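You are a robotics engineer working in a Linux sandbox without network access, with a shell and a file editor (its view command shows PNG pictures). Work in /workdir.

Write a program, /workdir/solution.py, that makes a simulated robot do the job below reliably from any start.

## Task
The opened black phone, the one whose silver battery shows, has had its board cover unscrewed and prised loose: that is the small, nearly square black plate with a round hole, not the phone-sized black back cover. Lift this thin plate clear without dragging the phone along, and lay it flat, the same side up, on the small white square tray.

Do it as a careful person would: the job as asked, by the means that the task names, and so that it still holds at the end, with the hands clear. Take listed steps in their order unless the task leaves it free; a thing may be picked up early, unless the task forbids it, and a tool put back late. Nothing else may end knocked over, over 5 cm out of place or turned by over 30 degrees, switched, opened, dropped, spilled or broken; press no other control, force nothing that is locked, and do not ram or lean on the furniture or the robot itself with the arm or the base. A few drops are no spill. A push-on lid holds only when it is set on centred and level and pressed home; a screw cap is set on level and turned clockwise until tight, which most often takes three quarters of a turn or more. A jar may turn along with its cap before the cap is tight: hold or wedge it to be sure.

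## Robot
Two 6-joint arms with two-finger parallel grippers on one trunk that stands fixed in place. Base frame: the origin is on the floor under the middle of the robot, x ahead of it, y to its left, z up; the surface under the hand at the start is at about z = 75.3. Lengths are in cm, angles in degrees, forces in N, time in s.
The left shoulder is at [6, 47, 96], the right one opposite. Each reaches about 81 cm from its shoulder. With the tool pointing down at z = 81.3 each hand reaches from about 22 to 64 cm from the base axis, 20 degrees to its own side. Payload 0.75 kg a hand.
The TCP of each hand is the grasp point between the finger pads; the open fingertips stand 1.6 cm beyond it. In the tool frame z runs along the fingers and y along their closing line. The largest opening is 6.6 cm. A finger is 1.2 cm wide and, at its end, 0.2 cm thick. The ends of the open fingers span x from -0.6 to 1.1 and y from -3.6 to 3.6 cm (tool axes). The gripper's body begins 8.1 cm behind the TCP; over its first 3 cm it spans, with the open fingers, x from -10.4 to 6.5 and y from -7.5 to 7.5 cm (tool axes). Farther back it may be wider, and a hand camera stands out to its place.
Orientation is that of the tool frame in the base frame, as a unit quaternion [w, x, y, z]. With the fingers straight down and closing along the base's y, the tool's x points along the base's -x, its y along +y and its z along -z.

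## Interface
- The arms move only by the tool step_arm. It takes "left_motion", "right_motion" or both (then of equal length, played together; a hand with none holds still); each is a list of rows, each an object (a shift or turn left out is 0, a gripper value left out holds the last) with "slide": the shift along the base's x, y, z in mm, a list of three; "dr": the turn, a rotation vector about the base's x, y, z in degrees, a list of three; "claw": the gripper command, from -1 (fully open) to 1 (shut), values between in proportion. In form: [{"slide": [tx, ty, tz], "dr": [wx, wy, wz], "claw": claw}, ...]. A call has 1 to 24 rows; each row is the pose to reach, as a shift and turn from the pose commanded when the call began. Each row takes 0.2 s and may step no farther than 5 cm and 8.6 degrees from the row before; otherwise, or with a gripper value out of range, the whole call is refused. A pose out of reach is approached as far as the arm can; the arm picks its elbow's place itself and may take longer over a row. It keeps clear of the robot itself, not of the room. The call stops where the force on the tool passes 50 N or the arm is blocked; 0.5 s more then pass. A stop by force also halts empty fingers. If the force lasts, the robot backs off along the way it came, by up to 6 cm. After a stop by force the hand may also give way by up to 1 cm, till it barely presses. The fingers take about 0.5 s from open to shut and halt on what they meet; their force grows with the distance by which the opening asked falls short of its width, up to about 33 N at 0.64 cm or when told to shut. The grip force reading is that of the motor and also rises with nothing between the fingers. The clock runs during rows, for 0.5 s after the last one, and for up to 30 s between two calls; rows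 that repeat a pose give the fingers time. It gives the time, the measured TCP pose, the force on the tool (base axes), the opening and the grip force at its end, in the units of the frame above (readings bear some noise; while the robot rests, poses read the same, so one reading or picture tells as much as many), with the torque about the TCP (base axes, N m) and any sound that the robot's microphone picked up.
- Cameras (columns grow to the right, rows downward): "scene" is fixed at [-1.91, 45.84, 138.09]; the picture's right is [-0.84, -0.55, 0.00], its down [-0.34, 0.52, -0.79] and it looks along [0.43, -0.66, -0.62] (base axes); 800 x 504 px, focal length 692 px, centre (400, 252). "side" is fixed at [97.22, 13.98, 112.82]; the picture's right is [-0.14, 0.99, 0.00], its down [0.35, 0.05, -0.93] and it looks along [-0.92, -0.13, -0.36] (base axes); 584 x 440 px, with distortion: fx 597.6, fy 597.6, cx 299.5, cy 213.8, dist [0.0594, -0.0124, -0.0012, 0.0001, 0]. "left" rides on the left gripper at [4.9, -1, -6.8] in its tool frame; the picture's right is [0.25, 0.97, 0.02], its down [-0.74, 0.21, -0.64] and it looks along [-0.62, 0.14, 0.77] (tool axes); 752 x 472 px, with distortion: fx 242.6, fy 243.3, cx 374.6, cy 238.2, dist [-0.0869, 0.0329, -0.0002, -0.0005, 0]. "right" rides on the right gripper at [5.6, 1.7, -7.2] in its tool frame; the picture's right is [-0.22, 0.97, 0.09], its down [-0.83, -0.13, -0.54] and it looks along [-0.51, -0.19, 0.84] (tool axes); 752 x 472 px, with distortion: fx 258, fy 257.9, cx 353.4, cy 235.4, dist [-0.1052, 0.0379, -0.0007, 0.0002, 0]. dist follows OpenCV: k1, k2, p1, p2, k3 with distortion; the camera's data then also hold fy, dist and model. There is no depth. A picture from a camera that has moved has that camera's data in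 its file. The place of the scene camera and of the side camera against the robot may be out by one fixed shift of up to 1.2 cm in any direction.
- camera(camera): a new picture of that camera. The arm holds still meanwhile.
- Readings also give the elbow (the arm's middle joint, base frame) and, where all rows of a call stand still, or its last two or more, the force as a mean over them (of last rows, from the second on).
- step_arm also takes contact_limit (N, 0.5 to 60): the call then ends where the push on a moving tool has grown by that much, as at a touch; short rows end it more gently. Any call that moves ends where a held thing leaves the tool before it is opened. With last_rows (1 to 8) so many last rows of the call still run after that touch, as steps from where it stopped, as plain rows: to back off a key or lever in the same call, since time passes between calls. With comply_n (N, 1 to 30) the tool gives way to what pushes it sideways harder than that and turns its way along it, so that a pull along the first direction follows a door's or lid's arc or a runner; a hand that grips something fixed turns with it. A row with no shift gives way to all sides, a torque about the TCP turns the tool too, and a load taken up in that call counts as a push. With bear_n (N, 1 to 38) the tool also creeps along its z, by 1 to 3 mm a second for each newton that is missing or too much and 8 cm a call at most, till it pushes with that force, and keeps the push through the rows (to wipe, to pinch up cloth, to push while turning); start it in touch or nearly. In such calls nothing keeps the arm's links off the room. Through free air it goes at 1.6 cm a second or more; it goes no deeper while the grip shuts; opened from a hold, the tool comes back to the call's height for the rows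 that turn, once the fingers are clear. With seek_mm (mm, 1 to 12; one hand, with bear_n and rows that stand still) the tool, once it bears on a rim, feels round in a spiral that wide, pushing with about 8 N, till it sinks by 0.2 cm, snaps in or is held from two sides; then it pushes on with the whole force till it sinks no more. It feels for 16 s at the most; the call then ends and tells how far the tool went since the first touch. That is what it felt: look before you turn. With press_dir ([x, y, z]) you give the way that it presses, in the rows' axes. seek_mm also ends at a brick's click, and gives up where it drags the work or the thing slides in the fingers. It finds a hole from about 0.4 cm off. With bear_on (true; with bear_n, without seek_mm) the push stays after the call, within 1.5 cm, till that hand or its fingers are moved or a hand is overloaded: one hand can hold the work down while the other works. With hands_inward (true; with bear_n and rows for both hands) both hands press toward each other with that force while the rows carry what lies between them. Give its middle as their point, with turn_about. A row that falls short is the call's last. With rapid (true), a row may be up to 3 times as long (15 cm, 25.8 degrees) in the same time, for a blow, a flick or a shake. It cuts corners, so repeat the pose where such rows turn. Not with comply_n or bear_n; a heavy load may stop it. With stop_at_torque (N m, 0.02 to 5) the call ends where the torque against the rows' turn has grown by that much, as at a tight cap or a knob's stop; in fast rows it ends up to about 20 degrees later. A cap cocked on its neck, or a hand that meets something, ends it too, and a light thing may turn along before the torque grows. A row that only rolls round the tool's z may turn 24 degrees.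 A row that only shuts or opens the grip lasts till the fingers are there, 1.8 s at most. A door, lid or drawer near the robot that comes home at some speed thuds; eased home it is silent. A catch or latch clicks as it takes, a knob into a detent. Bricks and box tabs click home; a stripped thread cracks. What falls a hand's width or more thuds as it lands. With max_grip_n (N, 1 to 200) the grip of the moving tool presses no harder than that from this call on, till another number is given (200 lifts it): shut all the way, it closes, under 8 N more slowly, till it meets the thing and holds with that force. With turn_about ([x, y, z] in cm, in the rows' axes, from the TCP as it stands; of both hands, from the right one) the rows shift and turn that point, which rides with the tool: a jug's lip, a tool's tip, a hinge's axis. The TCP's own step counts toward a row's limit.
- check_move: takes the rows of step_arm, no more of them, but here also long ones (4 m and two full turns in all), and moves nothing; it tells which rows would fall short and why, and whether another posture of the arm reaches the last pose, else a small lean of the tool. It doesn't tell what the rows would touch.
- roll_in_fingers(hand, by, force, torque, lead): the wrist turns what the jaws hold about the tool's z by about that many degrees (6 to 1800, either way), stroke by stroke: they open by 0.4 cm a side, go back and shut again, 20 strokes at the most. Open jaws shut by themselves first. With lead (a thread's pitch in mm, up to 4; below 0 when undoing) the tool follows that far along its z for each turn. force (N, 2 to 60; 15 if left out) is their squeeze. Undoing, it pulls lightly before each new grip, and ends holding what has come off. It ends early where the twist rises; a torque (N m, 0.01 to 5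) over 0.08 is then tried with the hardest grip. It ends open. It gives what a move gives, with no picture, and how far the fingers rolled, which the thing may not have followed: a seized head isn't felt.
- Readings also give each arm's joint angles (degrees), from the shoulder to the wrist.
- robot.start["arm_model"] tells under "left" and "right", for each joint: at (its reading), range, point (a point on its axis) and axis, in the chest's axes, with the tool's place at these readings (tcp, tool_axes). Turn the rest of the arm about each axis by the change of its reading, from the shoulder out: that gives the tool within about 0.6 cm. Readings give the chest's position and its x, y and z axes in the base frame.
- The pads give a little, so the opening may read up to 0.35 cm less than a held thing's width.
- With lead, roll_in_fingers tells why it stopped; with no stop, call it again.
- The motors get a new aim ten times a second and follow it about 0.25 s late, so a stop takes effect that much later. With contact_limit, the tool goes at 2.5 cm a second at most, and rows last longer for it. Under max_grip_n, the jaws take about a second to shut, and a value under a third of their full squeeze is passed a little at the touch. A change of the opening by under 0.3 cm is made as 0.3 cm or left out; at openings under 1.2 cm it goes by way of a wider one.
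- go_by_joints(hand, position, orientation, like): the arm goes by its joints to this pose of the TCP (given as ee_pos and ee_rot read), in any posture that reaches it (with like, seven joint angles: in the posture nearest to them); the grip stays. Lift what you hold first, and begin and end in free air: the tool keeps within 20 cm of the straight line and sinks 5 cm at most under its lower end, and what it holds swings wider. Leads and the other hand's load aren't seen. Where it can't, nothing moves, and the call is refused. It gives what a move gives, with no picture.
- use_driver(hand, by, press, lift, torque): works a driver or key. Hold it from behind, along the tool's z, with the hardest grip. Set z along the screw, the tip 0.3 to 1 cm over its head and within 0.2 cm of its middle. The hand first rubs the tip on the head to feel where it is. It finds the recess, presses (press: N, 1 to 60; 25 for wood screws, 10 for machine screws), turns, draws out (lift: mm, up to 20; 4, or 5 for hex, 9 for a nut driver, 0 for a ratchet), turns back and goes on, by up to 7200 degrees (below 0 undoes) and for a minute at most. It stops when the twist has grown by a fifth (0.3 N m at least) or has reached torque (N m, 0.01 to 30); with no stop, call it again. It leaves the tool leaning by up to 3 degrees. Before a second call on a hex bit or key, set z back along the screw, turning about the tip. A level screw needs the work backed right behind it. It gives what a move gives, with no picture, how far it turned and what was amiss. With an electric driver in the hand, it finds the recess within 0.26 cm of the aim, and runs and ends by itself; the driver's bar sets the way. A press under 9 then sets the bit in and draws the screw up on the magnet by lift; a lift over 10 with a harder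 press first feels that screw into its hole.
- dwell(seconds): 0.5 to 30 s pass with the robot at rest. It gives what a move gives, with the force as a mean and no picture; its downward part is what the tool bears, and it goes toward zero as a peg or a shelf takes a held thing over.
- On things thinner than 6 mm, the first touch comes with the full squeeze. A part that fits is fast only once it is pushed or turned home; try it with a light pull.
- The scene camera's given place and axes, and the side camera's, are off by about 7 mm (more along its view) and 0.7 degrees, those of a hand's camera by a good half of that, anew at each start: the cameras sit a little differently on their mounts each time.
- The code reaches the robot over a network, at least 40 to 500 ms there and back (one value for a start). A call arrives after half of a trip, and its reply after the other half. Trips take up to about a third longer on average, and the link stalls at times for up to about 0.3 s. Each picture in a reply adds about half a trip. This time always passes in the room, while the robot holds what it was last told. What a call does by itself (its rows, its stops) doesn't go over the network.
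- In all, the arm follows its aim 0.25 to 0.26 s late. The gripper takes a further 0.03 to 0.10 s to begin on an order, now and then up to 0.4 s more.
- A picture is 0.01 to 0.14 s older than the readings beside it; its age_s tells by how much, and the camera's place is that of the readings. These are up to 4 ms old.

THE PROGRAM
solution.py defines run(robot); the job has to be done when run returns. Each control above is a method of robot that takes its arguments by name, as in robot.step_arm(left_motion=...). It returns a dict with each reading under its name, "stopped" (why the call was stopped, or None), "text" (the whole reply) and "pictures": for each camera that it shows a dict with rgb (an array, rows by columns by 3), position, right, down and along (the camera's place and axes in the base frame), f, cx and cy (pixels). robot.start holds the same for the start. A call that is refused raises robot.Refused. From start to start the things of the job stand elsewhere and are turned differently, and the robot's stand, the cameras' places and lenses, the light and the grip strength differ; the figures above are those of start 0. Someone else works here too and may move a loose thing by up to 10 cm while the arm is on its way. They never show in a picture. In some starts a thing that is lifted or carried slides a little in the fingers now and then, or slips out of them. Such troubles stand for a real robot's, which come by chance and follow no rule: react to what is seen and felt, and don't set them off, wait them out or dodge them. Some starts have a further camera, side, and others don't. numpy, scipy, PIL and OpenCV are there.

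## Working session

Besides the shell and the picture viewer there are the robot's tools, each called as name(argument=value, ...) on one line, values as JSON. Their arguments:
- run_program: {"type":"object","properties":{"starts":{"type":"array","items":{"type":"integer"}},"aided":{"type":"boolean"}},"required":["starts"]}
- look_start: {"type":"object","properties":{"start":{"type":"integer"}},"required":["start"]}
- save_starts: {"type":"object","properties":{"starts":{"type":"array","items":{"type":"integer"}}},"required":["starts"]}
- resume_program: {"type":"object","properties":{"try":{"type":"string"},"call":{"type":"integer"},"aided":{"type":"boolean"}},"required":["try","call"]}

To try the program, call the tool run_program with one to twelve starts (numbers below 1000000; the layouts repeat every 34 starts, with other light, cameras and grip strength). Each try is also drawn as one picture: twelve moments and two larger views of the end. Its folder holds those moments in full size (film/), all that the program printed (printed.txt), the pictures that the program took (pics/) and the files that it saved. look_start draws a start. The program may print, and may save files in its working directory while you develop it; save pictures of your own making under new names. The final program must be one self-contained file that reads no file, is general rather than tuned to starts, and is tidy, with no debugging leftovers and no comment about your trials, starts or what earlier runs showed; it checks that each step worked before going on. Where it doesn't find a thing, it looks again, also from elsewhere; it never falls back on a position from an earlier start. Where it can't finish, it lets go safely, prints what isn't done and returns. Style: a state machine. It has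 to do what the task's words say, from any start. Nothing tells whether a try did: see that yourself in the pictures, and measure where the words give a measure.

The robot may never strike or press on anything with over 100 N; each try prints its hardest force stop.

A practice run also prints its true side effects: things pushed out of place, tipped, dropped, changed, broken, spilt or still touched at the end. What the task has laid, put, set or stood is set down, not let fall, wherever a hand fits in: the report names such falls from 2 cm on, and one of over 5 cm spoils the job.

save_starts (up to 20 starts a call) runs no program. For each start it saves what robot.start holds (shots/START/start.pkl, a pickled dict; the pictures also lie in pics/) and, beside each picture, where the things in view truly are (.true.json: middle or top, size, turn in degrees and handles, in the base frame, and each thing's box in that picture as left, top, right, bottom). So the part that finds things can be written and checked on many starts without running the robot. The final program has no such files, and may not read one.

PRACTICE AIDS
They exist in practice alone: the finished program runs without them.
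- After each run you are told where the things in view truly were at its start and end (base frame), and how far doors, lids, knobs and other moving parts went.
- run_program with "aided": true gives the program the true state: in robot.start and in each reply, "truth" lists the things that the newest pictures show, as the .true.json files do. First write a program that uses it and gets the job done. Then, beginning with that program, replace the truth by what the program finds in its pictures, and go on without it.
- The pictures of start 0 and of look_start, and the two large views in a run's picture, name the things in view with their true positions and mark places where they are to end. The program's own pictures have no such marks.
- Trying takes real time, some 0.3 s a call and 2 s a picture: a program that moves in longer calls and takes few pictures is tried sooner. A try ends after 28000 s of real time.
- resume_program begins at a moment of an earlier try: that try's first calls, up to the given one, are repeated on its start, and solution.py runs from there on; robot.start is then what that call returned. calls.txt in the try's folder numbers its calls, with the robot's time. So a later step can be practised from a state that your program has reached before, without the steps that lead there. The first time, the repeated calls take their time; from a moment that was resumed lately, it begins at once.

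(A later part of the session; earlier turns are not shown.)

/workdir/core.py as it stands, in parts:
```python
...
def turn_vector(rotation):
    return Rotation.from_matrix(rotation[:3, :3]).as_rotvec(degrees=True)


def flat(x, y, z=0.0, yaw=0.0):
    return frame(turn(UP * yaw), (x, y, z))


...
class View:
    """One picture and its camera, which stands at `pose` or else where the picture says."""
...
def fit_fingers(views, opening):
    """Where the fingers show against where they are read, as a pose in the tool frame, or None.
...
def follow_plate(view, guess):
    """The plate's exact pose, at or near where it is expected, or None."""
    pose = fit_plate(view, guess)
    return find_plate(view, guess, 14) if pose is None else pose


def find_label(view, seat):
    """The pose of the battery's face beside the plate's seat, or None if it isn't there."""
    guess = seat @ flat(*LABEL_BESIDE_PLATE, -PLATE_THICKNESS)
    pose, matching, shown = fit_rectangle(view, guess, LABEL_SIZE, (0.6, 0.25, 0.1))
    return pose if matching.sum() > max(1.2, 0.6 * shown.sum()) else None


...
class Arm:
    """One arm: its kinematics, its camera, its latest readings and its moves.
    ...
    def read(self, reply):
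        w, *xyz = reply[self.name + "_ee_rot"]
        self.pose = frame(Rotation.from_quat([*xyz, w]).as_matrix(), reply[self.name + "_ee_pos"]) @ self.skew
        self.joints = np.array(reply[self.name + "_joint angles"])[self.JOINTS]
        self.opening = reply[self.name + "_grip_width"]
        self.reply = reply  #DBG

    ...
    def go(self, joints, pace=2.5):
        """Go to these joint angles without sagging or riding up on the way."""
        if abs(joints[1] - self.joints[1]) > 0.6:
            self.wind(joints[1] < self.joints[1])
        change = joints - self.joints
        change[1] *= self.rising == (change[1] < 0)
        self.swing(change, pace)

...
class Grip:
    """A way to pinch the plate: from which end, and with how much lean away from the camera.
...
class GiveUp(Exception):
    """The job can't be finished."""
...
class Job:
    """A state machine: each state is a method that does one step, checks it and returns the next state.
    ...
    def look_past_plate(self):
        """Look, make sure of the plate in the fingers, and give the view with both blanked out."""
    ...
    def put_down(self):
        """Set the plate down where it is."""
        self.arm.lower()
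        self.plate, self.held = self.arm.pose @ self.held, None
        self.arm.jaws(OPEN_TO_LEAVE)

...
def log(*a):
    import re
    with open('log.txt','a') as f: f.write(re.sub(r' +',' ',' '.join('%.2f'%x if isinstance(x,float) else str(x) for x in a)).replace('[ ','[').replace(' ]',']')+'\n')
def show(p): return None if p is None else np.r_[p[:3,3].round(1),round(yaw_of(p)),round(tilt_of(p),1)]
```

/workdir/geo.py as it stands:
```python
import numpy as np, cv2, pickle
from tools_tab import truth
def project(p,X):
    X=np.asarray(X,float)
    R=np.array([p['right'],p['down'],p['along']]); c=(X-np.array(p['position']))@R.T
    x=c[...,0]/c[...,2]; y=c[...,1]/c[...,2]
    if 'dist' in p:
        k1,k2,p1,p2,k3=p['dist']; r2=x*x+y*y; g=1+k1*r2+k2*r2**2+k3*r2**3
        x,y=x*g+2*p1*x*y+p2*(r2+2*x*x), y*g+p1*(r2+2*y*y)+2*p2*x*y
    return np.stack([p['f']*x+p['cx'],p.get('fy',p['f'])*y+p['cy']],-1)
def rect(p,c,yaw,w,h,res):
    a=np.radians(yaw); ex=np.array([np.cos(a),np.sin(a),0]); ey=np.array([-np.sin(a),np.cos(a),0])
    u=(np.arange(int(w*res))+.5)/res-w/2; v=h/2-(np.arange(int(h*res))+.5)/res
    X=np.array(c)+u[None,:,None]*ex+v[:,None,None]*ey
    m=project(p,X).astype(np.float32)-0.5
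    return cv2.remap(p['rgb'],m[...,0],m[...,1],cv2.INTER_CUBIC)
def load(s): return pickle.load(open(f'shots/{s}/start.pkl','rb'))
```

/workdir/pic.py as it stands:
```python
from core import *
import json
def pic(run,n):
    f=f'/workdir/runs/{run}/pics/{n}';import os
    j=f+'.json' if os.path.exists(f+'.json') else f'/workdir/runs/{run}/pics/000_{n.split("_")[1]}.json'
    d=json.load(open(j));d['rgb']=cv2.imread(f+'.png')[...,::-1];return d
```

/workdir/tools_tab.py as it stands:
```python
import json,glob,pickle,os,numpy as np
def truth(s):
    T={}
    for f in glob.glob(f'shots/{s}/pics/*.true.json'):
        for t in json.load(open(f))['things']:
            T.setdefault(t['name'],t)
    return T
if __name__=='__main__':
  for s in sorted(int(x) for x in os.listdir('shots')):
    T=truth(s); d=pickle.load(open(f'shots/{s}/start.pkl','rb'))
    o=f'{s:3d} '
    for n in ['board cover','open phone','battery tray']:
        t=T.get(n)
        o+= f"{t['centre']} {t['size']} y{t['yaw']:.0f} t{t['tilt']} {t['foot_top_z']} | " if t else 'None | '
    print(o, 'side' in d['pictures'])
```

View /workdir/v/seq.png

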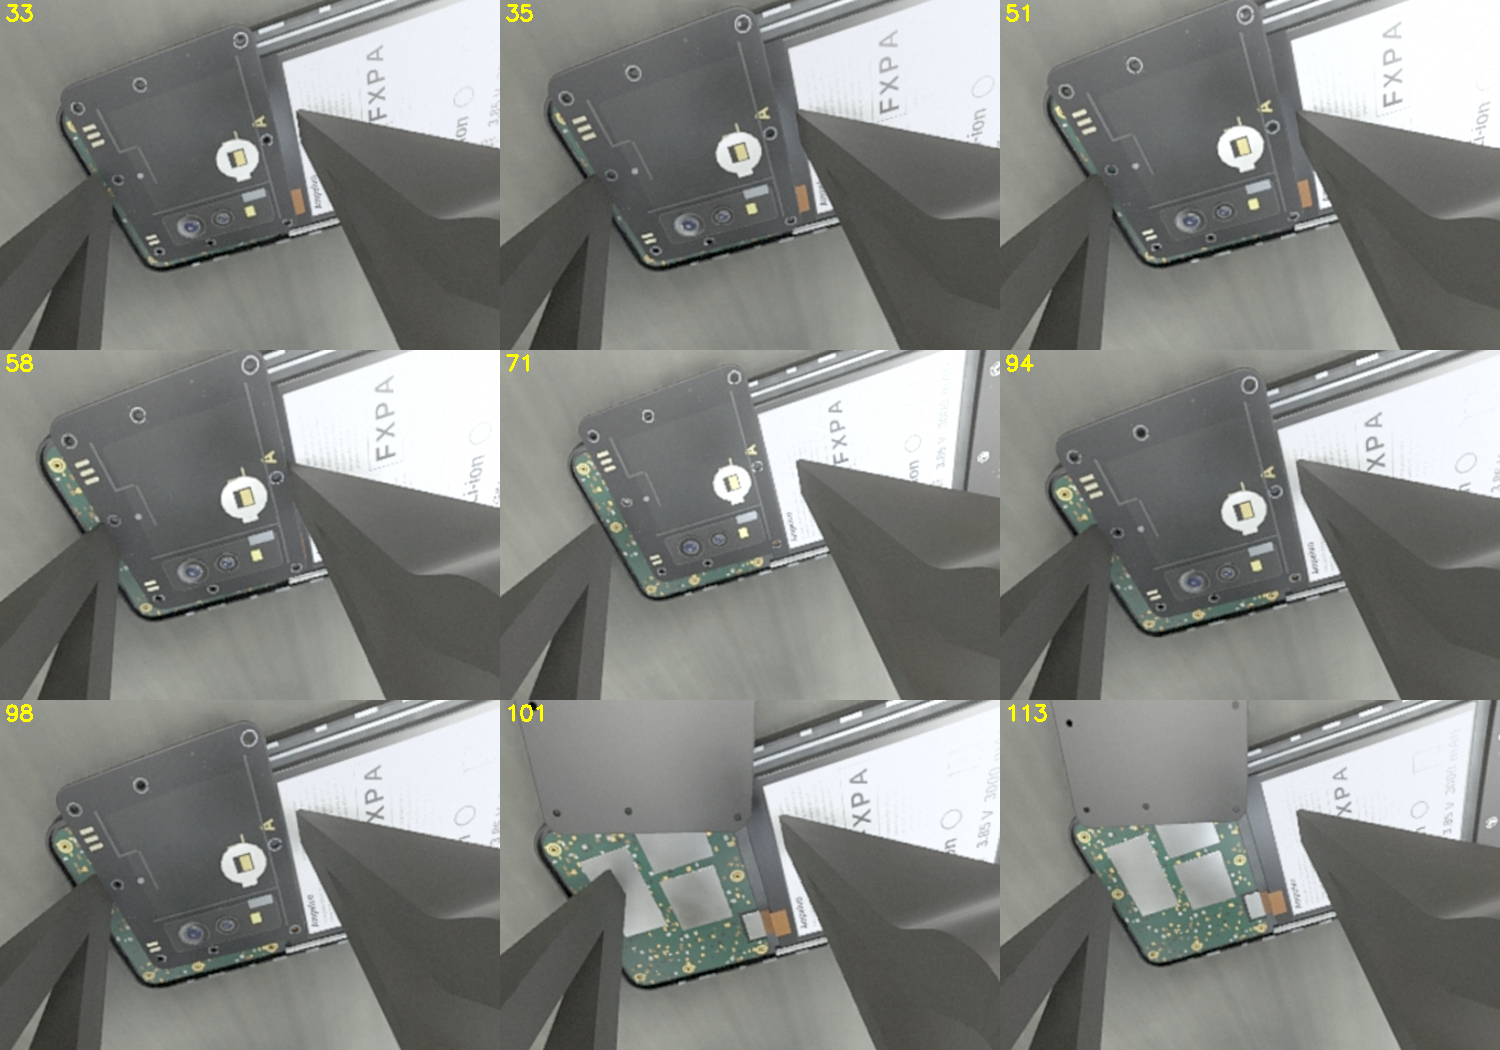

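```bash
cd /workdir && cp solution.py final_024.py && cp core.py solution.py && cat > sl.py <<'EOF'
import sys,glob,re,numpy as np
for d in sorted(sum([glob.glob(f'/workdir/runs/{p}*') for p in sys.argv[1:]],[])):
    try: L=open(d+'/log.txt').read().strip().split('\n')
    except FileNotFoundError: continue
    o=[];cur=None;g='';t=0;last=''
    for l in L:
        w=l.replace('[',' ').replace(']',' ').split()
        if w[0]=='grip': g=w[1][0]+w[3]
        if w[0]=='land': gap=w[1];roll=w[4]
        if w[0]=='==':
            t=float(w[2])
            if cur and w[1] in('back_off','release','rest'):
                o.append(cur['s']+(' z'+cur['z'][0]+'>'+cur['z'][-1] if cur['z'] else '')+' %ds'%(t-cur['t'])+(' SLIP-'+last[:4] if w[1]=='back_off' else ' ok'));cur=None
            last=w[1]
        if w[0]=='pinch': cur=dict(s=f'{g} g{gap} w{w[1]} z{w[5]} r{w[6]} p{w[7]}',t=t,z=[])
        if w[0]=='in' and cur: cur['z'].append(w[4])
    print(d.split('/')[-1]);print('   '+'\n   '.join(o))
EOF
```

```text
(no output)
```

run_program(starts=[3004,3005,3008])

```text
start 3004: the program ran to its end; ended at 95 s after 78 calls; force stops 0; side effects: none; picture: runs/025_start3004/film.png
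truly, at the start (base frame, cm): board cover middle [31.9, 12.8, 75.0], turned 89.0 degrees; battery tray middle [29.9, -10.7, 74.4], turned 123.0 degrees; phone battery middle [37.4, 12.2, 74.8], turned 89.0 degrees; open phone middle [36.2, 12.2, 74.6], turned 89.0 degrees; speaker cover middle [42.7, 12.1, 74.9], turned 89.0 degrees; screw dish middle [46.9, 21.2, 75.0], turned 65.0 degrees; phone middle [55.1, -20.7, 78.3], turned 122.0 degrees; phone middle [55.4, -21.8, 78.4], turned 122.0 degrees; phone middle [56.1, -22.5, 78.3], turned 122.0 degrees; phone middle [56.4, -23.5, 78.4], turned 122.0 degrees; phone frame middle [57.1, -24.3, 78.3], turned 122.0 degrees; wrist strap middle [57.1, -8.9, 75.2], its own corners [[64.3, -10.2, 75.0], [64.4, -8.2, 75.0], [64.4, -8.2, 74.9], [64.3, -10.2, 74.9]], 54% lying open; phone middle [58.1, -25.1, 78.0], turned 122.0 degrees; wrist strap middle [58.2, -6.7, 75.0], its own corners [[64.4, -9.5, 74.6], [65.0, -7.4, 74.6], [65.0, -7.4, 74.4], [64.4, -9.5, 74.4]], 61% lying open; phone middle [59.0, -26.5, 78.4], turned 122.0 degrees; phone middle [59.1, -25.6, 77.8], turned 122.0 degrees
truly, at the end (base frame, cm): board cover middle [29.8, -10.9, 74.6], turned 84.0 degrees; battery tray middle [29.9, -10.7, 74.4], turned 123.0 degrees; phone middle [55.1, -20.7, 78.3], turned 122.0 degrees; phone middle [55.4, -21.8, 78.4], turned 122.0 degrees; phone middle [56.1, -22.5, 78.3], turned 122.0 degrees; phone middle [56.4, -23.5, 78.4], turned 122.0 degrees; phone frame middle [57.1, -24.3, 78.3], turned 122.0 degrees; wrist strap middle [57.1, -8.9, 75.2], its own corners [[64.3, -10.2, 75.0], [64.4, -8.2, 75.0], [64.4, -8.2, 74.9], [64.3, -10.2, 74.9]], 54% lying open; open phone middle [36.1, 12.2, 74.6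], turned 89.0 degrees; phone battery middle [37.3, 12.1, 74.8], turned 89.0 degrees; wrist strap middle [58.2, -6.7, 75.0], its own corners [[64.4, -9.5, 74.6], [65.0, -7.4, 74.6], [65.0, -7.4, 74.4], [64.4, -9.5, 74.4]], 61% lying open; key tag middle [59.0, -9.6, 74.5], turned to -0.3 degrees (shut -85.0, open 85.0); speaker cover middle [42.6, 12.1, 74.9], turned 89.0 degrees; tool pot middle [49.2, -54.7, 78.4], turned 141.0 degrees; cardboard box middle [60.9, -31.6, 78.9], turned 37.0 degrees; glitter phone middle [62.4, -32.8, 82.7], turned 121.0 degrees
truly, parts that move: key tag turns from -85 (shut) to 85 (open) degrees: -0.3 at the start, -0.3 to -0.3 on the way, -0.3 at the end
The step 'set_down' was cut short: stopped in row 5 (left hand): the held thing left the tool; the commanded pose is now the measured one
Done: the board cover lies flat on the tray.

start 3005: the program ran to its end; ended at 172 s after 148 calls; force stops 0; side effects: none; picture: runs/025_start3005/film.png
truly, at the start (base frame, cm): board cover middle [32.2, 6.5, 75.5], turned 91.0 degrees; battery tray middle [40.2, -19.4, 74.9], turned 142.0 degrees; speaker cover middle [43.0, 6.2, 75.4], turned 91.0 degrees; phone battery middle [37.7, 6.1, 75.3], turned 91.0 degrees; open phone middle [36.5, 6.1, 75.1], turned 91.0 degrees; screw dish middle [50.5, 7.4, 75.5], turned 64.0 degrees; phone middle [53.7, -30.3, 78.7], turned 135.0 degrees; phone middle [54.4, -31.1, 78.8], turned 135.0 degrees; phone middle [55.3, -31.4, 78.8], turned 132.0 degrees; phone middle [56.0, -32.1, 78.8], turned 121.0 degrees; phone frame middle [56.9, -32.5, 78.8], turned 120.0 degrees; phone middle [58.0, -32.8, 78.4], turned 131.0 degrees; phone middle [59.5, -33.7, 78.9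], turned 129.0 degrees; phone middle [59.2, -32.8, 78.3], turned 132.0 degrees; phone middle [60.4, -34.5, 78.7], turned 131.0 degrees; back cover middle [61.0, -2.3, 75.2], turned -140.0 degrees
truly, at the end (base frame, cm): board cover middle [40.1, -19.5, 75.2], turned 142.0 degrees; battery tray middle [40.3, -19.3, 74.9], turned 141.0 degrees; phone middle [53.7, -30.3, 78.7], turned 135.0 degrees; wrist strap middle [58.0, -14.2, 75.7], its own corners [[65.3, -15.3, 75.5], [65.3, -13.3, 75.5], [65.3, -13.3, 75.4], [65.3, -15.3, 75.4]], 54% lying open; phone middle [54.4, -31.1, 78.8], turned 135.0 degrees; phone middle [55.3, -31.4, 78.8], turned 132.0 degrees; wrist strap middle [59.1, -12.0, 75.5], its own corners [[65.4, -14.6, 75.1], [65.9, -12.6, 75.1], [65.9, -12.6, 74.9], [65.4, -14.7, 74.9]], 61% lying open; key tag middle [60.0, -14.9, 75.0], turned to -0.3 degrees (shut -85.0, open 85.0); phone middle [56.0, -32.1, 78.8], turned 121.0 degrees; phone frame middle [56.9, -32.5, 78.8], turned 120.0 degrees; bottle cap middle [48.0, 54.8, 88.4], turned 91.0 degrees; phone middle [59.2, -32.8, 78.3], turned 132.0 degrees; phone middle [59.5, -33.7, 78.9], turned 129.0 degrees; phone middle [60.4, -34.5, 78.7], turned 131.0 degrees; back cover middle [61.0, -2.3, 75.2], turned -140.0 degrees; speaker cover middle [42.9, 6.2, 75.4], turned 91.0 degrees
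truly, parts that move: key tag turns from -85 (shut) to 85 (open) degrees: -0.3 at the start, -0.3 to -0.3 on the way, -0.3 at the end; boards drawer slides from 0 (shut) to 90 (open) mm: 0 at the start, 0 to 0 on the way, 0 at the end; bath lid turns from 0 (shut) to 100 (open) degrees: -0 at the start, -0 to -0 on the way, -0 at the end; start key slides from 0 (shut) to 2 (open) mm: -0 at the start, -0 to -0 on the way, -0 at the end
The step 'carry' was cut short: stopped in row 5 (right hand): the held thing left the tool; the commanded pose is now the measured one
Done: the board cover lies flat on the tray.

start 3008: the program ran to its end; ended at 147 s after 107 calls; force stops 0; side effects: none; picture: runs/025_start3008/film.png
truly, at the start (base frame, cm): board cover middle [58.8, -53.6, 76.7], turned 38.0 degrees; battery tray middle [32.6, -76.5, 76.0], turned -96.0 degrees; open phone middle [61.1, -57.2, 76.2], turned 38.0 degrees; phone battery middle [61.9, -58.2, 76.4], turned 38.0 degrees
truly, at the end (base frame, cm): board cover middle [32.8, -76.5, 76.2], turned 84.0 degrees; battery tray middle [32.9, -76.5, 76.0], turned -96.0 degrees; phone middle [46.9, -92.9, 79.9], turned 85.0 degrees; phone middle [46.6, -93.8, 80.0], turned 85.0 degrees; phone middle [46.7, -94.8, 79.9], turned 85.0 degrees; phone middle [46.4, -95.8, 80.0], turned 84.0 degrees; phone frame middle [46.4, -96.7, 80.1], turned 84.0 degrees; phone middle [46.6, -99.5, 80.0], turned 84.0 degrees; phone middle [47.2, -98.9, 79.4], turned 84.0 degrees; phone middle [46.3, -100.6, 79.9], turned 86.0 degrees; wrist strap middle [58.0, -86.7, 76.8], its own corners [[61.5, -93.2, 76.7], [63.1, -92.0, 76.7], [63.1, -92.0, 76.5], [61.5, -93.2, 76.5]],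 54% lying open; phone middle [47.6, -101.8, 79.9], turned 73.0 degrees; phone middle [46.3, -102.7, 80.0], turned 84.0 degrees; cardboard box middle [45.2, -104.4, 80.2], turned -1.0 degrees; key tag middle [58.7, -88.7, 76.1], turned to -0.3 degrees (shut -85.0, open 85.0); glitter phone middle [45.5, -106.2, 84.3], turned 84.0 degrees
truly, parts that move: key tag turns from -85 (shut) to 85 (open) degrees: -0.3 at the start, -0.3 to -0.3 on the way, -0.3 at the end; chain link turns from -85 (shut) to 85 (open) degrees: 0 at the start, 0 to 0 on the way, 0 at the end
Done: the board cover lies flat on the tray.
```

```bash
cd /workdir && python sl.py 013 014 015 016 022 025 | tr -d '\n' | sed 's/0[12][0-9]_start/\n/g; s/   / | /g' | cut -c1-330
```

```text
41 | l0 g-0.06 w5.21 z0.07 r-0.47 p0.53 11s SLIP-lift | l0 g-0.09 w5.21 z0.08 r-0.38 p-0.19 z0.09>0.09 31s SLIP-carr | l0 g-0.03 w5.21 z0.06 r-0.09 p-0.05 z0.05>0.05 12s ok | r0 g-0.06 w5.21 z0.07 r-0.15 p-0.56 11s SLIP-lift | r0 g-0.06 w5.21 z0.08 r-0.09 p0.13 z0.07>0.1 56s ok
45 | r0 g-0.11 w5.21 z0.14 r-1.32 p-0.69 8s SLIP-lift | r0 g-0.14 w5.21 z0.15 r-0.24 p-0.43 z0.15>0.15 17s SLIP-carr | r0 g-0.11 w5.21 z0.13 r-0.42 p0.15 z0.13>0.12 22s SLIP-carr | r3 g-0.10 w5.21 z0.11 r-0.39 p-0.17 z0.1>0.11 22s SLIP-carr | r3 g-0.10 w5.21 z0.11 r-0.19 p0.24 z0.1>0.1 15s SLIP-carr | r3 g-0.11 w5.21 z0.11 r-0.3
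49 | r0 g-0.07 w5.20 z0.09 r-0.28 p0.4 z0.11>0.23 56s ok
51 | l0 g-0.06 w5.19 z0.08 r-0.41 p-0.08 z0.08>0.08 42s ok | r0 g-0.07 w5.19 z0.09 r-0.14 p-0.07 z0.1>0.17 57s ok
62 | r18 g-0.05 w5.21 z0.05 r-0.43 p0.62 z0.05>0.13 51s ok
63 | l36 g-0.03 w5.21 z0.04 r-0.27 p0.16 z0.05>0.02 47s ok
67 | l18 g-0.08 w5.20 z0.09 r-0.31 p-0.33 z0.09>0.1 42s ok
68 | r15 g-0.06 w5.21 z0.07 r-0.4 p0.42 z0.06>0.07 55s SLIP-carr | r0 g-0.19 w5.21 z0.21 r-0.43 p-0.06 z0.22>0.2 38s ok
70 | r12 g-0.14 w5.21 z0.14 r-0.36 p0.98 z0.13>0.13 13s SLIP-carr | r12 g-0.10 w5.21 z0.09 r-0.6 p0.34 z0.11>0.12 24s SLIP-carr | r0 g-0.08 w5.21 z0.1 r-0.7 p0.1 9s SLIP-lift | r0 g-0.10 w5.21 z0.1 r-0.41 p0.21 z0.09>0.1 30s ok
72 | r12 g-0.14 w5.21 z0.13 r0.02 p0.21 z0.13>0.13 35s SLIP-carr
74 | l9 g-0.09 w5.19 z0.1 r-0.2 p0.06 z0.09>0.04 39s SLIP-set_
77 | l9 g-0.08 w5.21 z0.07 r-0.32 p0.2 z0.07>0.12 44s ok
80 | l18 g-0.05 w5.21 z0.07 r-0.06 p0.36 z0.06>0.06 45s ok
81 | r3 g-0.08 w5.22 z0.09 r-0.44 p0.65 z0.1>0.1 14s SLIP-carr | r3 g-0.15 w5.18 z0.15 r-0.53 p0.13 z0.14>0.15 28s SLIP-carr | r0 g-0.15 w5.22 z0.17 r-0.53 p-0.04 z0.15>0.15 28s ok
82 | r15 g-0.14 w5.21 z0.14 r-0.42 p0.28 z0.15>0.19 39s ok
87 | l3 g-0.06 w5.20 z0.07 r-0.45 p0.35 14s SLIP-lift | l3 g-0.07 w5.20 z0.09 r-0.34 p0.16 z0.09>0.1 46s ok
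89 | r27 g-0.06 w5.18 z0.06 r-0.41 p0.66 z0.07>0.04 120s ok
90 | l0 g-0.08 w5.20 z0.09 r0. p-0.01 z0.09>0.09 41s ok
91 | r18 g-0.14 w5.20 z0.14 r-0.19 p0.24 z0.14>0.19 56s ok
92 | r9 g-0.07 w5.22 z0.07 r-0.31 p0.9 z0.07>0.01 40s ok
80 | 
100 | r0 g-0.06 w5.20 z0.07 r-0.3 p-0.21 z0.07>0.13 43s ok
102 | r15 g-0.07 w5.22 z0.08 r-0.12 p-0.01 z0.08>0.09 41s ok
106 | r12 g-0.09 w5.20 z0.08 r-0.67 p0.17 z0.08>0.08 14s SLIP-carr | l0 g-0.11 w5.20 z0.12 r-0.64 p0.17 z0.12>0.13 25s SLIP-carr | r0 g-0.23 w5.20 z0.26 r-0.51 p0.04 z0.27>0.27 30s SLIP-carr | r0 g-0.31 w5.25 z0.31 r-0.95 p-0.19 z0.31>0.3 33s ok
114 | r21 g-0.07 w5.19 z0.06 r-0.79 p0.14 10s SLIP-lift | l18 g-0.10 w5.21 z0.1 r-0.51 p0.24 z0.1>0.1 26s SLIP-carr | r0 g-0.04 w5.21 z0.07 r0.04 p0.38 z0.07>0.07 14s SLIP-carr | r0 g-0.04 w5.21 z0.06 r-0.07 p0.1 z0.07>0.01 49s ok
123 | r27 g-0.09 w5.20 z0.12 r-0.5 p-0.08 z0.12>0.11 56s ok
73 | r18 g-0.09 w5.20 z0.09 r-0.25 p0.15 z0.1>0.09 47s ok
78 | r15 g-0.11 w5.21 z0.12 r-0.7 p0.29 z0.12>0.13 18s SLIP-carr | r0 g-0.47 w5.21 z0.47 r-0.74 p-0.35 z0.48>0.47 12s SLIP-carr | r0 g-0.36 w5.21 z0.38 r-0.56 p-0.04 z0.38>0.06 46s ok
93 | l12 g-0.10 w5.18 z0.11 r-0.64 p-0.3 z0.13>0.18 36s ok
94 | r18 g-0.11 w5.20 z0.1 r-0.47 p0.63 z0.1>0.1 47s ok
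95 | r0 g-0.10 w5.21 z0.12 r-0.32 p-0.11 z0.12>0.14 58s ok
98 | r9 g-0.13 w5.18 z0.12 r-0.37 p0.31 11s SLIP-lift | r9 g-0.11 w5.22 z0.12 r-0.33 p0.28 z0.12>0.03 40s ok
99 | r33 g-0.11 w5.20 z0.09 r0.11 p0.4 z0.1>0.09 50s ok
2034 | r18 g-0.07 w5.18 z0.08 r-0.33 p0.68 z0.08>0.08 15s SLIP-carr | r18 g-0.08 w5.18 z0.09 r-0.11 p0.17 z0.07>0.09 21s ok | r18 g0.01 w5.18 z0.01 r-0.63 p0.25 z0.03>0.01 24s SLIP-carr | r18 g-0.28 w5.18 z0.24 r-0.86 p0.24 z0.25>0.3 30s ok
3004 | l21 g-0.08 w5.20 z0.08 r-0.05 p-0.1 z0.08>0.08 35s SLIP-set_
3005 | r3 g-0.10 w5.21 z0.11 r-0.18 p-0.05 z0.11>0.1 37s SLIP-carr | r3 g-0.32 w5.21 z0.35 r-1.23 p0.44 z0.32>0.26 30s ok
3008 | r0 g-0.07 w5.19 z0.07 r-0.21 p0.04 z0.08>0.22 62s ok
```

```bash
cd /workdir && cat > sl2.py <<'EOF'
import sys,glob,re,numpy as np
np.set_printoptions(precision=2,suppress=True,linewidth=200)
for d in sorted(sum([glob.glob(f'/workdir/runs/{p}*') for p in sys.argv[1:]],[])):
    try: L=open(d+'/log.txt').read().strip().split('\n')
    except FileNotFoundError: continue
    prev=None;st=''
    for l in L:
        w=l.replace('[',' ').replace(']',' ').split()
        if w[0]=='==': st=w[1]
        if w[0]=='pinch': prev=None
        if w[0]=='in':
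            v=np.array(w[2:9],float)
            if prev is not None and st!='set_down' and (abs(v-prev)>[.06,.06,.06,1.5,1.5,1.5,.03]).any(): print(d.split('start')[-1],st,prev[2],v-prev)
            prev=v
EOF
python sl2.py 013 014 015 016 022 025 | head -40; grep -B6 -A3 "trouble" runs/016_start78/log.txt | grep -v "^force\|^tray" | cut -c1-110
```

```text
41 carry 0.05 [-0.04  0.   -0.09  0.22  1.21 -0.2   0.  ]
49 carry 0.07 [-0.05  0.   -0.07  0.52  0.82 -0.42  0.  ]
51 carry 0.1 [-0.04  0.   -0.08  0.36  0.8  -0.36  0.  ]
68 carry 0.22 [-0.04  0.   -0.07  0.5   0.86 -0.31  0.  ]
68 carry 0.15 [ 0.04  0.    0.08 -0.53 -0.75  0.28  0.  ]
70 carry 0.04 [ 0.04  0.01  0.06 -0.42 -0.61  0.31  0.  ]
81 carry 0.16 [ 0.    0.01 -0.02 -0.02  0.22  0.04  0.07]
81 carry 0.14 [-0.01  0.   -0.01  0.04  0.12 -0.03 -0.07]
89 carry 0.08 [ -0.02   0.     0.02   0.   -10.64  -0.06   0.  ]
89 carry 0.1 [ 0.    0.    0.    0.21 -2.37 -0.09  0.  ]
89 carry 0.09 [ 0.    0.   -0.07  0.22  1.71 -0.08  0.  ]
89 carry 0.0 [-0.01  0.    0.08 -0.26 -1.24  0.06  0.  ]
123 carry 0.12 [ 0.    0.   -0.05 -0.51  1.74  0.03  0.  ]
123 carry 0.07 [ 0.    0.    0.06  0.3  -1.87  0.    0.  ]
78 carry 0.38 [-0.02  0.01 -0.19 -0.32  4.07  0.21  0.  ]
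98 carry 0.07 [-0.03  0.   -0.06  0.48  0.6  -0.29  0.  ]
98 carry 0.01 [ 0.03  0.01  0.06 -0.6  -0.59  0.3   0.  ]
2034 carry 0.25 [ 0.    0.    0.01  0.18  0.04 -0.04 -0.04]
carry [30.8 10.3 77.1 92. 0.6] 5.21 7.38 True
in hand [0.07 0.02 0.13] [-0.38 0.19 -0.24] 5.21 109.90
carry [31.4 7.7 76.8 94. 0.1] 5.21 7.07 True
trouble Blocked('stopped in row 6 (right hand): the held thing left the tool; the commanded pose is now the me
== back_off 112.90
wind True 2.90 0.43
--
in hand [0.28 0.02 0.48] [-0.57 -0.25 -0.28] 5.21 161.30
== carry 161.30
in hand [0.28 0.02 0.47] [-0.52 -0.26 -0.3] 5.21 161.30
carry [31.8 7.2 76.2 94. 1.5] 5.21 2.02 True
trouble Blocked('stopped in row 8 (right hand): the held thing left the tool; the commanded pose is now the me
== back_off 164.70
wind True 3.80 0.63
seen [32. 5.4 74.5 102. 0.9]
```

save_starts(starts=[3005])

```text
shots/3005: start.pkl, pics/000_scene.true.json, pics/000_right.true.json, pics/000_left.true.json, pics/000_side.true.json
```

```bash
cd /workdir && cat > t18.py <<'EOF'
from pic import *
from geo import load
class R: start=load(3005)
a=Arm(R,'right');r='024_start3005'
o=fit_fingers([View(p,a.mount) for p in (R.start['pictures']['right'],pic(r,'015_right'))],6.6);eye=inv(o)@a.mount;print(fit_fingers.info)
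P=flat(32.2,6.5,75.5,91);g=Grip(0,3)
for n in (31,33,35,51,53,55,58,71,87,89,92,94,96,98):
    v=View(pic(r,'%03d_right'%n));tool=v.pose@inv(a.mount);v.pose=tool@eye
    s=follow_plate(v,P)
    if s is None: print(n,None);continue
    P=s;off=g.tool@inv(tool)@s;l=find_label(v,s)
    print(n,show(tool)[:3],off[:3,3],turn_vector(off),'label',None if l is None else ((inv(s)@l)[:3,3],turn_vector(inv(s)@l)))
EOF
python t18.py
```

```text
(array([-0.17,  0.02, -0.17, -0.02,  0.44, -0.3 ]), array([1., 1.]))
31 [32.3  6.8 78. ] [-0.29  0.29 -0.63] [-0.14  0.89  0.09] label (array([-0.48, -6.18, -0.14]), array([ 1.32, -0.85,  0.06]))
33 [32.3  6.8 77.8] [-0.25  0.3  -0.48] [-0.09  0.81  0.1 ] label (array([-0.48, -6.18, -0.15]), array([ 1.27, -0.88,  0.05]))
35 [32.2  6.4 77.3] [0.2  0.19 0.02] [-0.46 -0.49 -0.04] label (array([-0.48, -6.18, -0.16]), array([ 1.33, -0.91,  0.08]))
51 [32.2  6.2 77.3] [0.36 0.09 0.04] [-0.22 -0.33 -0.06] label (array([-0.48, -6.18, -0.16]), array([ 1.3 , -0.97,  0.21]))
53 [32.2  6.2 77.3] [0.32 0.11 0.03] [-0.09 -0.22 -0.09] label (array([-0.49, -6.2 , -0.2 ]), array([ 0.62, -1.13,  0.28]))
55 [32.1  6.2 77.3] [0.34 0.08 0.09] [-0.22 -0.32 -0.07] label (array([-0.49, -6.2 , -0.21]), array([ 0.64, -1.06,  0.25]))
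58 [32.2  6.2 77.3] [0.34 0.01 0.09] [-0.19 -0.26 -0.24] label None
71 [32.6  7.1 79.6] [-0.28  0.34 -2.25] [ 0.35  1.54 -0.4 ] label (array([-0.22, -5.74, -0.24]), array([ 0.08, -1.04,  0.62]))
87 [32.4  6.9 77.8] [ 0.01  0.12 -0.42] [-0.08  0.69 -0.05] label (array([-0.2 , -5.75, -0.21]), array([ 0.63, -1.15,  0.58]))
89 [32.5  7.1 78. ] [-0.15  0.21 -0.66] [-0.14  0.56 -0.05] label (array([-0.21, -5.75, -0.23]), array([ 0.31, -1.24,  0.66]))
92 [32.5  7.  77.7] [-0.08  0.17 -0.34] [-0.33  0.36 -0.07] label (array([-0.2 , -5.75, -0.24]), array([ 0.55, -1.2 ,  0.62]))
94 [32.5  7.  77.3] [-0.06  0.12  0.08] [-0.5   0.07 -0.07] label (array([-0.19, -5.75, -0.21]), array([ 0.8 , -1.24,  0.58]))
96 [32.5  7.  77.3] [-0.11  0.14  0.08] [-0.43  0.16 -0.05] label (array([-0.19, -5.75, -0.21]), array([ 0.76, -1.2 ,  0.58]))
98 [32.5  7.  77.3] [-0.12  0.14  0.09] [-0.62  0.25 -0.06] label (array([-0.2 , -5.75, -0.23]), array([ 0.72, -1.14,  0.56]))
```

```bash
cd /workdir && cat > exp_tail.txt <<'EOF'

MAX_VISITS=200
class Exp(Job):
    n=0
    def pinch(self):
        global PINCH_FORCE
        self.n+=1
        if self.n>14: raise GiveUp('end')
        PINCH_FORCE=(10,4)[self.n%2];log('grip','xF',PINCH_FORCE)
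        return Job.pinch(self)
    def carry(self):
        arm=self.arm;j0=arm.joints.copy()
        for d in (3,0,3,0):
            j=arm.joints.copy();j[0]=j0[0]+d;arm.go(j,1.0);self.look_past_plate()
        return self.release
    def release(self):
        self.put_down();return self.back_off
def run(robot):
    import io
    with contextlib.redirect_stdout(io.StringIO()): Exp(robot).run()
EOF
cat core.py exp_tail.txt > solution.py
```

```text
(no output)
```

run_program(starts=[3005,3004,3010,3007], aided=true)

```text
start 3005: the program ran to its end; ended at 925 s after 855 calls; force stops 0; side effects: none; picture: runs/027_start3005/film.png
truly, at the start (base frame, cm): board cover middle [32.2, 6.5, 75.5], turned 91.0 degrees; battery tray middle [40.2, -19.4, 74.9], turned 142.0 degrees; speaker cover middle [43.0, 6.2, 75.4], turned 91.0 degrees; phone battery middle [37.7, 6.1, 75.3], turned 91.0 degrees; open phone middle [36.5, 6.1, 75.1], turned 91.0 degrees; screw dish middle [50.5, 7.4, 75.5], turned 64.0 degrees; phone middle [53.7, -30.3, 78.7], turned 135.0 degrees; phone middle [54.4, -31.1, 78.8], turned 135.0 degrees; phone middle [55.3, -31.4, 78.8], turned 132.0 degrees; phone middle [56.0, -32.1, 78.8], turned 121.0 degrees; phone frame middle [56.9, -32.5, 78.8], turned 120.0 degrees; phone middle [58.0, -32.8, 78.4], turned 131.0 degrees; phone middle [59.5, -33.7, 78.9], turned 129.0 degrees; phone middle [59.2, -32.8, 78.3], turned 132.0 degrees; phone middle [60.4, -34.5, 78.7], turned 131.0 degrees; back cover middle [61.0, -2.3, 75.2], turned -140.0 degrees
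truly, at the end (base frame, cm): board cover middle [27.3, 14.4, 74.8], turned 94.0 degrees; battery tray middle [40.2, -19.4, 74.9], turned 142.0 degrees; open phone middle [36.2, 6.2, 75.1], turned 91.0 degrees; phone battery middle [37.4, 6.2, 75.3], turned 91.0 degrees; speaker cover middle [42.7, 6.3, 75.4], turned 91.0 degrees; screw dish middle [50.5, 7.4, 75.5], turned 64.0 degrees; back cover middle [61.0, -2.3, 75.2], turned -140.0 degrees; phone middle [53.7, -30.3, 78.7], turned 135.0 degrees; phone middle [54.4, -31.1, 78.8], turned 135.0 degrees; tool pot middle [56.5, -58.2, 78.8], turned 41.0 degrees; phone middle [55.3, -31.4, 78.8], turned 132.0 degrees; phone middle [56.0, -32.1, 78.8], turned 121.0 degrees; phone frame middle [56.9, -32.5, 78.8], turned 120.0 degrees; long brush middle [63.6, 20.3, 75.4], turned 19.0 degrees; black screwdriver middle [65.4, 13.2, 75.6], turned -129.0 degrees; wrist strap middle [59.1, -12.0, 75.5], its own corners [[65.4, -14.6, 75.1], [65.9, -12.6, 75.1], [65.9, -12.6, 74.9], [65.4, -14.7, 74.9]], 61% lying open
truly, parts that move: key tag turns from -85 (shut) to 85 (open) degrees: -0.3 at the start, -0.3 to -0.3 on the way, -0.3 at the end; boards drawer slides from 0 (shut) to 90 (open) mm: 0 at the start, 0 to 0 on the way, 0 at the end; bath lid turns from 0 (shut) to 100 (open) degrees: -0 at the start, -0 to -0 on the way, -0 at the end; start key slides from 0 (shut) to 2 (open) mm: -0 at the start, -0 to -0 on the way, -0 at the end; speakers drawer slides from 0 (shut) to 90 (open) mm: 0 at the start, 0 to 0 on the way, 0 at the end

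start 3004: the program ran to its end; ended at 750 s after 800 calls; force stops 0; side effects: none; picture: runs/027_start3004/film.png
truly, at the start (base frame, cm): board cover middle [31.9, 12.8, 75.0], turned 89.0 degrees; battery tray middle [29.9, -10.7, 74.4], turned 123.0 degrees; phone battery middle [37.4, 12.2, 74.8], turned 89.0 degrees; open phone middle [36.2, 12.2, 74.6], turned 89.0 degrees; speaker cover middle [42.7, 12.1, 74.9], turned 89.0 degrees; screw dish middle [46.9, 21.2, 75.0], turned 65.0 degrees; phone middle [55.1, -20.7, 78.3], turned 122.0 degrees; phone middle [55.4, -21.8, 78.4], turned 122.0 degrees; phone middle [56.1, -22.5, 78.3], turned 122.0 degrees; phone middle [56.4, -23.5, 78.4], turned 122.0 degrees; phone frame middle [57.1, -24.3, 78.3], turned 122.0 degrees; wrist strap middle [57.1, -8.9, 75.2], its own corners [[64.3, -10.2, 75.0], [64.4, -8.2, 75.0], [64.4, -8.2, 74.9], [64.3, -10.2, 74.9]], 54% lying open; phone middle [58.1, -25.1, 78.0], turned 122.0 degrees; wrist strap middle [58.2, -6.7, 75.0], its own corners [[64.4, -9.5, 74.6], [65.0, -7.4, 74.6], [65.0, -7.4, 74.4], [64.4, -9.5, 74.4]], 61% lying open; phone middle [59.0, -26.5, 78.4], turned 122.0 degrees; phone middle [59.1, -25.6, 77.8], turned 122.0 degrees
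truly, at the end (base frame, cm): board cover middle [31.3, 8.8, 75.0], turned 92.0 degrees; battery tray middle [29.9, -10.7, 74.4], turned 123.0 degrees; open phone middle [36.2, 11.5, 74.6], turned 90.0 degrees; phone battery middle [37.4, 11.5, 74.8], turned 90.0 degrees; speaker cover screw middle [42.2, 10.3, 74.8], turned 90.0 degrees; speaker cover middle [42.7, 11.5, 74.9], turned 90.0 degrees; screw dish middle [46.9, 21.2, 75.0], turned 65.0 degrees; distilled water bottle middle [46.4, 54.7, 81.2], turned 61.0 degrees; back cover middle [60.5, 3.0, 74.7], turned -142.0 degrees; wrist strap middle [58.2, -6.7, 75.0], its own corners [[64.4, -9.5, 74.6], [65.0, -7.4, 74.6], [65.0, -7.4, 74.4], [64.4, -9.5, 74.4]], 61% lying open; wrist strap middle [57.1, -8.9, 75.2], its own corners [[64.3, -10.2, 75.0], [64.4, -8.2, 75.0], [64.4, -8.2, 74.9], [64.3, -10.2, 74.9]], 54% lying open; long brush middle [63.6, 27.4, 74.9], turned 8.0 degrees; blue cross screwdriver middle [57.9, 37.9, 74.9], turned 179.0 degrees; batteries drawer middle [36.0, 82.1, 86.5], slid to 0.0 (shut 0.0, open 9.0); swabs drawer middle [24.4, 82.3, 86.5], slid to 0.0 (shut 0.0, open 9.0); boards drawer middle [36.0, 82.1, 81.3], slid to 0.0 (shut 0.0, open 9.0)
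truly, parts that move: key tag turns from -85 (shut) to 85 (open) degrees: -0.3 at the start, -0.3 to -0.3 on the way, -0.3 at the end; batteries drawer slides from 0 (shut) to 90 (open) mm: 0 at the start, 0 to 0 on the way, 0 at the end; swabs drawer slides from 0 (shut) to 90 (open) mm: 0 at the start, 0 to 0 on the way, 0 at the end; boards drawer slides from 0 (shut) to 90 (open) mm: 0 at the start, 0 to 0 on the way, 0 at the end

start 3010: the program ran to its end; ended at 959 s after 778 calls; force stops 0; side effects: none; picture: runs/027_start3010/film.png
truly, at the start (base frame, cm): board cover middle [33.8, 14.5, 75.1], turned 94.0 degrees; battery tray middle [30.0, -9.9, 74.4], turned 1.0 degrees; open phone middle [38.2, 14.3, 74.6], turned 94.0 degrees; phone battery middle [39.4, 14.3, 74.9], turned 94.0 degrees; speaker cover middle [44.7, 14.7, 74.9], turned 94.0 degrees; phone middle [59.1, -16.2, 78.3], turned 116.0 degrees; phone middle [59.6, -17.2, 78.4], turned 116.0 degrees; phone middle [60.3, -17.8, 78.4], turned 116.0 degrees; phone middle [60.7, -18.7, 78.4], turned 116.0 degrees; phone frame middle [61.4, -19.4, 78.4], turned 116.0 degrees; screw dish middle [54.5, 18.0, 75.1], turned 77.0 degrees; wrist strap middle [60.6, -5.2, 75.2], its own corners [[67.9, -5.9, 75.1], [67.8, -4.0, 75.1], [67.8, -4.0, 75.0], [67.9, -5.9, 75.0]], 54% lying open; phone middle [63.5, -21.4, 78.5], turned 115.0 degrees; phone middle [63.5, -20.5, 77.9], turned 115.0 degrees; phone screen middle [63.9, -21.8, 78.4], turned 115.0 degrees; wrist strap middle [61.5, -2.9, 75.1], its own corners [[67.9, -5.2, 74.7], [68.4, -3.1, 74.7], [68.4, -3.2, 74.5], [67.9, -5.3, 74.5]], 61% lying open
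truly, at the end (base frame, cm): board cover middle [31.0, 11.6, 75.1], turned 85.0 degrees; battery tray middle [30.0, -9.9, 74.4], turned 1.0 degrees; open phone middle [38.2, 14.7, 74.6], turned 93.0 degrees; phone battery middle [39.4, 14.8, 74.9], turned 93.0 degrees; speaker cover middle [44.7, 15.0, 74.9], turned 93.0 degrees; board cover screw middle [54.2, 17.5, 75.0], turned 77.0 degrees; board cover screw middle [54.4, 18.3, 75.0], turned 77.0 degrees; screw dish middle [54.5, 18.0, 75.1], turned 77.0 degrees; board cover screw middle [55.0, 17.3, 75.0], turned 77.0 degrees; back cover middle [63.0, 7.0, 74.8], turned -138.0 degrees; wrist strap middle [61.5, -2.9, 75.1], its own corners [[67.9, -5.2, 74.7], [68.4, -3.1, 74.7], [68.4, -3.2, 74.5], [67.9, -5.3, 74.5]], 61% lying open; wrist strap middle [60.6, -5.2, 75.2], its own corners [[67.9, -5.9, 75.1], [67.8, -4.0, 75.1], [67.8, -4.0, 75.0], [67.9, -5.9, 75.0]], 54% lying open; key tag middle [62.6, -5.7, 74.6], turned to -0.3 degrees (shut -85.0, open 85.0); swivel cap middle [61.5, 25.9, 75.1], turned to 0.0 degrees (shut 0.0, open 360.0); phone middle [59.1, -16.2, 78.3], turned 116.0 degrees; phone middle [59.6, -17.2, 78.4], turned 116.0 degrees
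truly, parts that move: swivel cap turns from 0 (shut) to 360 (open) degrees: 0 at the start, 0 to 0 on the way, 0 at the end; batteries drawer slides from 0 (shut) to 90 (open) mm: 0 at the start, 0 to 0 on the way, 0 at the end; swabs drawer slides from 0 (shut) to 90 (open) mm: -0 at the start, -0 to -0 on the way, -0 at the end; boards drawer slides from 0 (shut) to 90 (open) mm: 0 at the start, 0 to 0 on the way, 0 at the end; bath lid turns from 0 (shut) to 100 (open) degrees: -0 at the start, -0 to -0 on the way, -0 at the end; cameras drawer slides from 0 (shut) to 90 (open) mm: 0 at the start, 0 to 0 on the way, 0 at the end; key tag turns from -85 (shut) to 85 (open) degrees: -0.3 at the start, -0.3 to -0.3 on the way, -0.3 at the end

start 3007: the program ran to its end; ended at 580 s after 666 calls; force stops 0; side effects: none; picture: runs/027_start3007/film.png
truly, at the start (base frame, cm): board cover middle [34.9, 3.6, 76.3], turned 89.0 degrees; battery tray middle [36.3, -17.9, 75.6], turned -69.0 degrees; open phone middle [39.2, 3.0, 75.8], turned 89.0 degrees; phone battery middle [40.4, 3.0, 76.1], turned 89.0 degrees; speaker cover middle [45.7, 2.8, 76.1], turned 89.0 degrees; screw dish middle [56.1, 9.1, 76.2], turned 130.0 degrees; phone middle [58.2, -31.0, 79.5], turned 105.0 degrees; phone middle [58.5, -31.9, 79.6], turned 105.0 degrees; phone middle [59.2, -32.7, 79.6], turned 105.0 degrees; phone middle [59.5, -33.6, 79.6], turned 104.0 degrees; phone frame middle [60.2, -34.3, 79.7], turned 105.0 degrees; wrist strap middle [59.9, -18.3, 76.4], its own corners [[67.1, -19.7, 76.3], [67.1, -17.7, 76.3], [67.1, -17.7, 76.1], [67.1, -19.7, 76.2]], 54% lying open; phone middle [62.0, -36.5, 79.7], turned 103.0 degrees; phone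 middle [62.1, -35.6, 79.1], turned 105.0 degrees; phone middle [62.5, -37.6, 79.5], turned 105.0 degrees; wrist strap middle [61.0, -16.1, 76.3], its own corners [[67.2, -19.0, 75.9], [67.8, -16.9, 75.8], [67.8, -16.9, 75.7], [67.2, -19.0, 75.7]], 61% lying open
truly, at the end (base frame, cm): board cover middle [35.3, 3.8, 76.2], turned 87.0 degrees; battery tray middle [36.3, -17.9, 75.6], turned -69.0 degrees; open phone middle [39.7, 3.1, 75.8], turned 87.0 degrees; phone battery middle [40.9, 3.1, 76.1], turned 87.0 degrees; speaker cover middle [46.2, 2.8, 76.1], turned 87.0 degrees; bottle cap middle [47.4, 54.1, 89.1], turned 94.0 degrees; screw dish middle [56.1, 9.1, 76.2], turned 130.0 degrees; distilled water bottle middle [47.4, 54.1, 82.5], turned 94.0 degrees; back cover middle [63.3, -6.4, 76.0], turned -142.0 degrees; wrist strap middle [61.0, -16.1, 76.3], its own corners [[67.2, -19.0, 75.9], [67.8, -16.9, 75.8], [67.8, -16.9, 75.7], [67.2, -19.0, 75.7]], 61% lying open; long brush middle [66.8, 17.9, 76.1], turned 8.0 degrees; wrist strap middle [59.9, -18.3, 76.4], its own corners [[67.1, -19.7, 76.3], [67.1, -17.7, 76.3], [67.1, -17.7, 76.1], [67.1, -19.7, 76.2]], 54% lying open; cameras drawer middle [28.0, 73.1, 82.5], slid to 0.0 (shut 0.0, open 9.0); boards drawer middle [39.6, 72.9, 82.5], slid to 0.0 (shut 0.0, open 9.0); orange screwdriver middle [64.2, 24.7, 76.2], turned 166.0 degrees; key tag middle [61.8, -19.0, 75.7], turned to -0.3 degrees (shut -85.0, open 85.0)
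truly, parts that move: key tag turns from -85 (shut) to 85 (open) degrees: -0.3 at the start, -0.3 to -0.3 on the way, -0.3 at the end; boards drawer slides from 0 (shut) to 90 (open) mm: 0 at the start, 0 to 0 on the way, 0 at the end; cameras drawer slides from 0 (shut) to 90 (open) mm: 0 at the start, 0 to 0 on the way, 0 at the end; speakers drawer slides from 0 (shut) to 90 (open) mm: 0 at the start, 0 to 0 on the way, 0 at the end; bath lid turns from 0 (shut) to 100 (open) degrees: -0 at the start, -0 to -0 on the way, -0 at the end
```

```bash
cd /workdir && python sl.py 026
```

```text
(no output)
```

```bash
cd /workdir && python sl.py 027 | sed 's/ p[-0-9.]*//; s/^ *//' | paste - - 
```

```text
Traceback (most recent call last):
  File "/workdir/sl.py", line 8, in <module>
    if w[0]=='grip': g=w[1][0]+w[3]
                               ~^^^
IndexError: list index out of range
```

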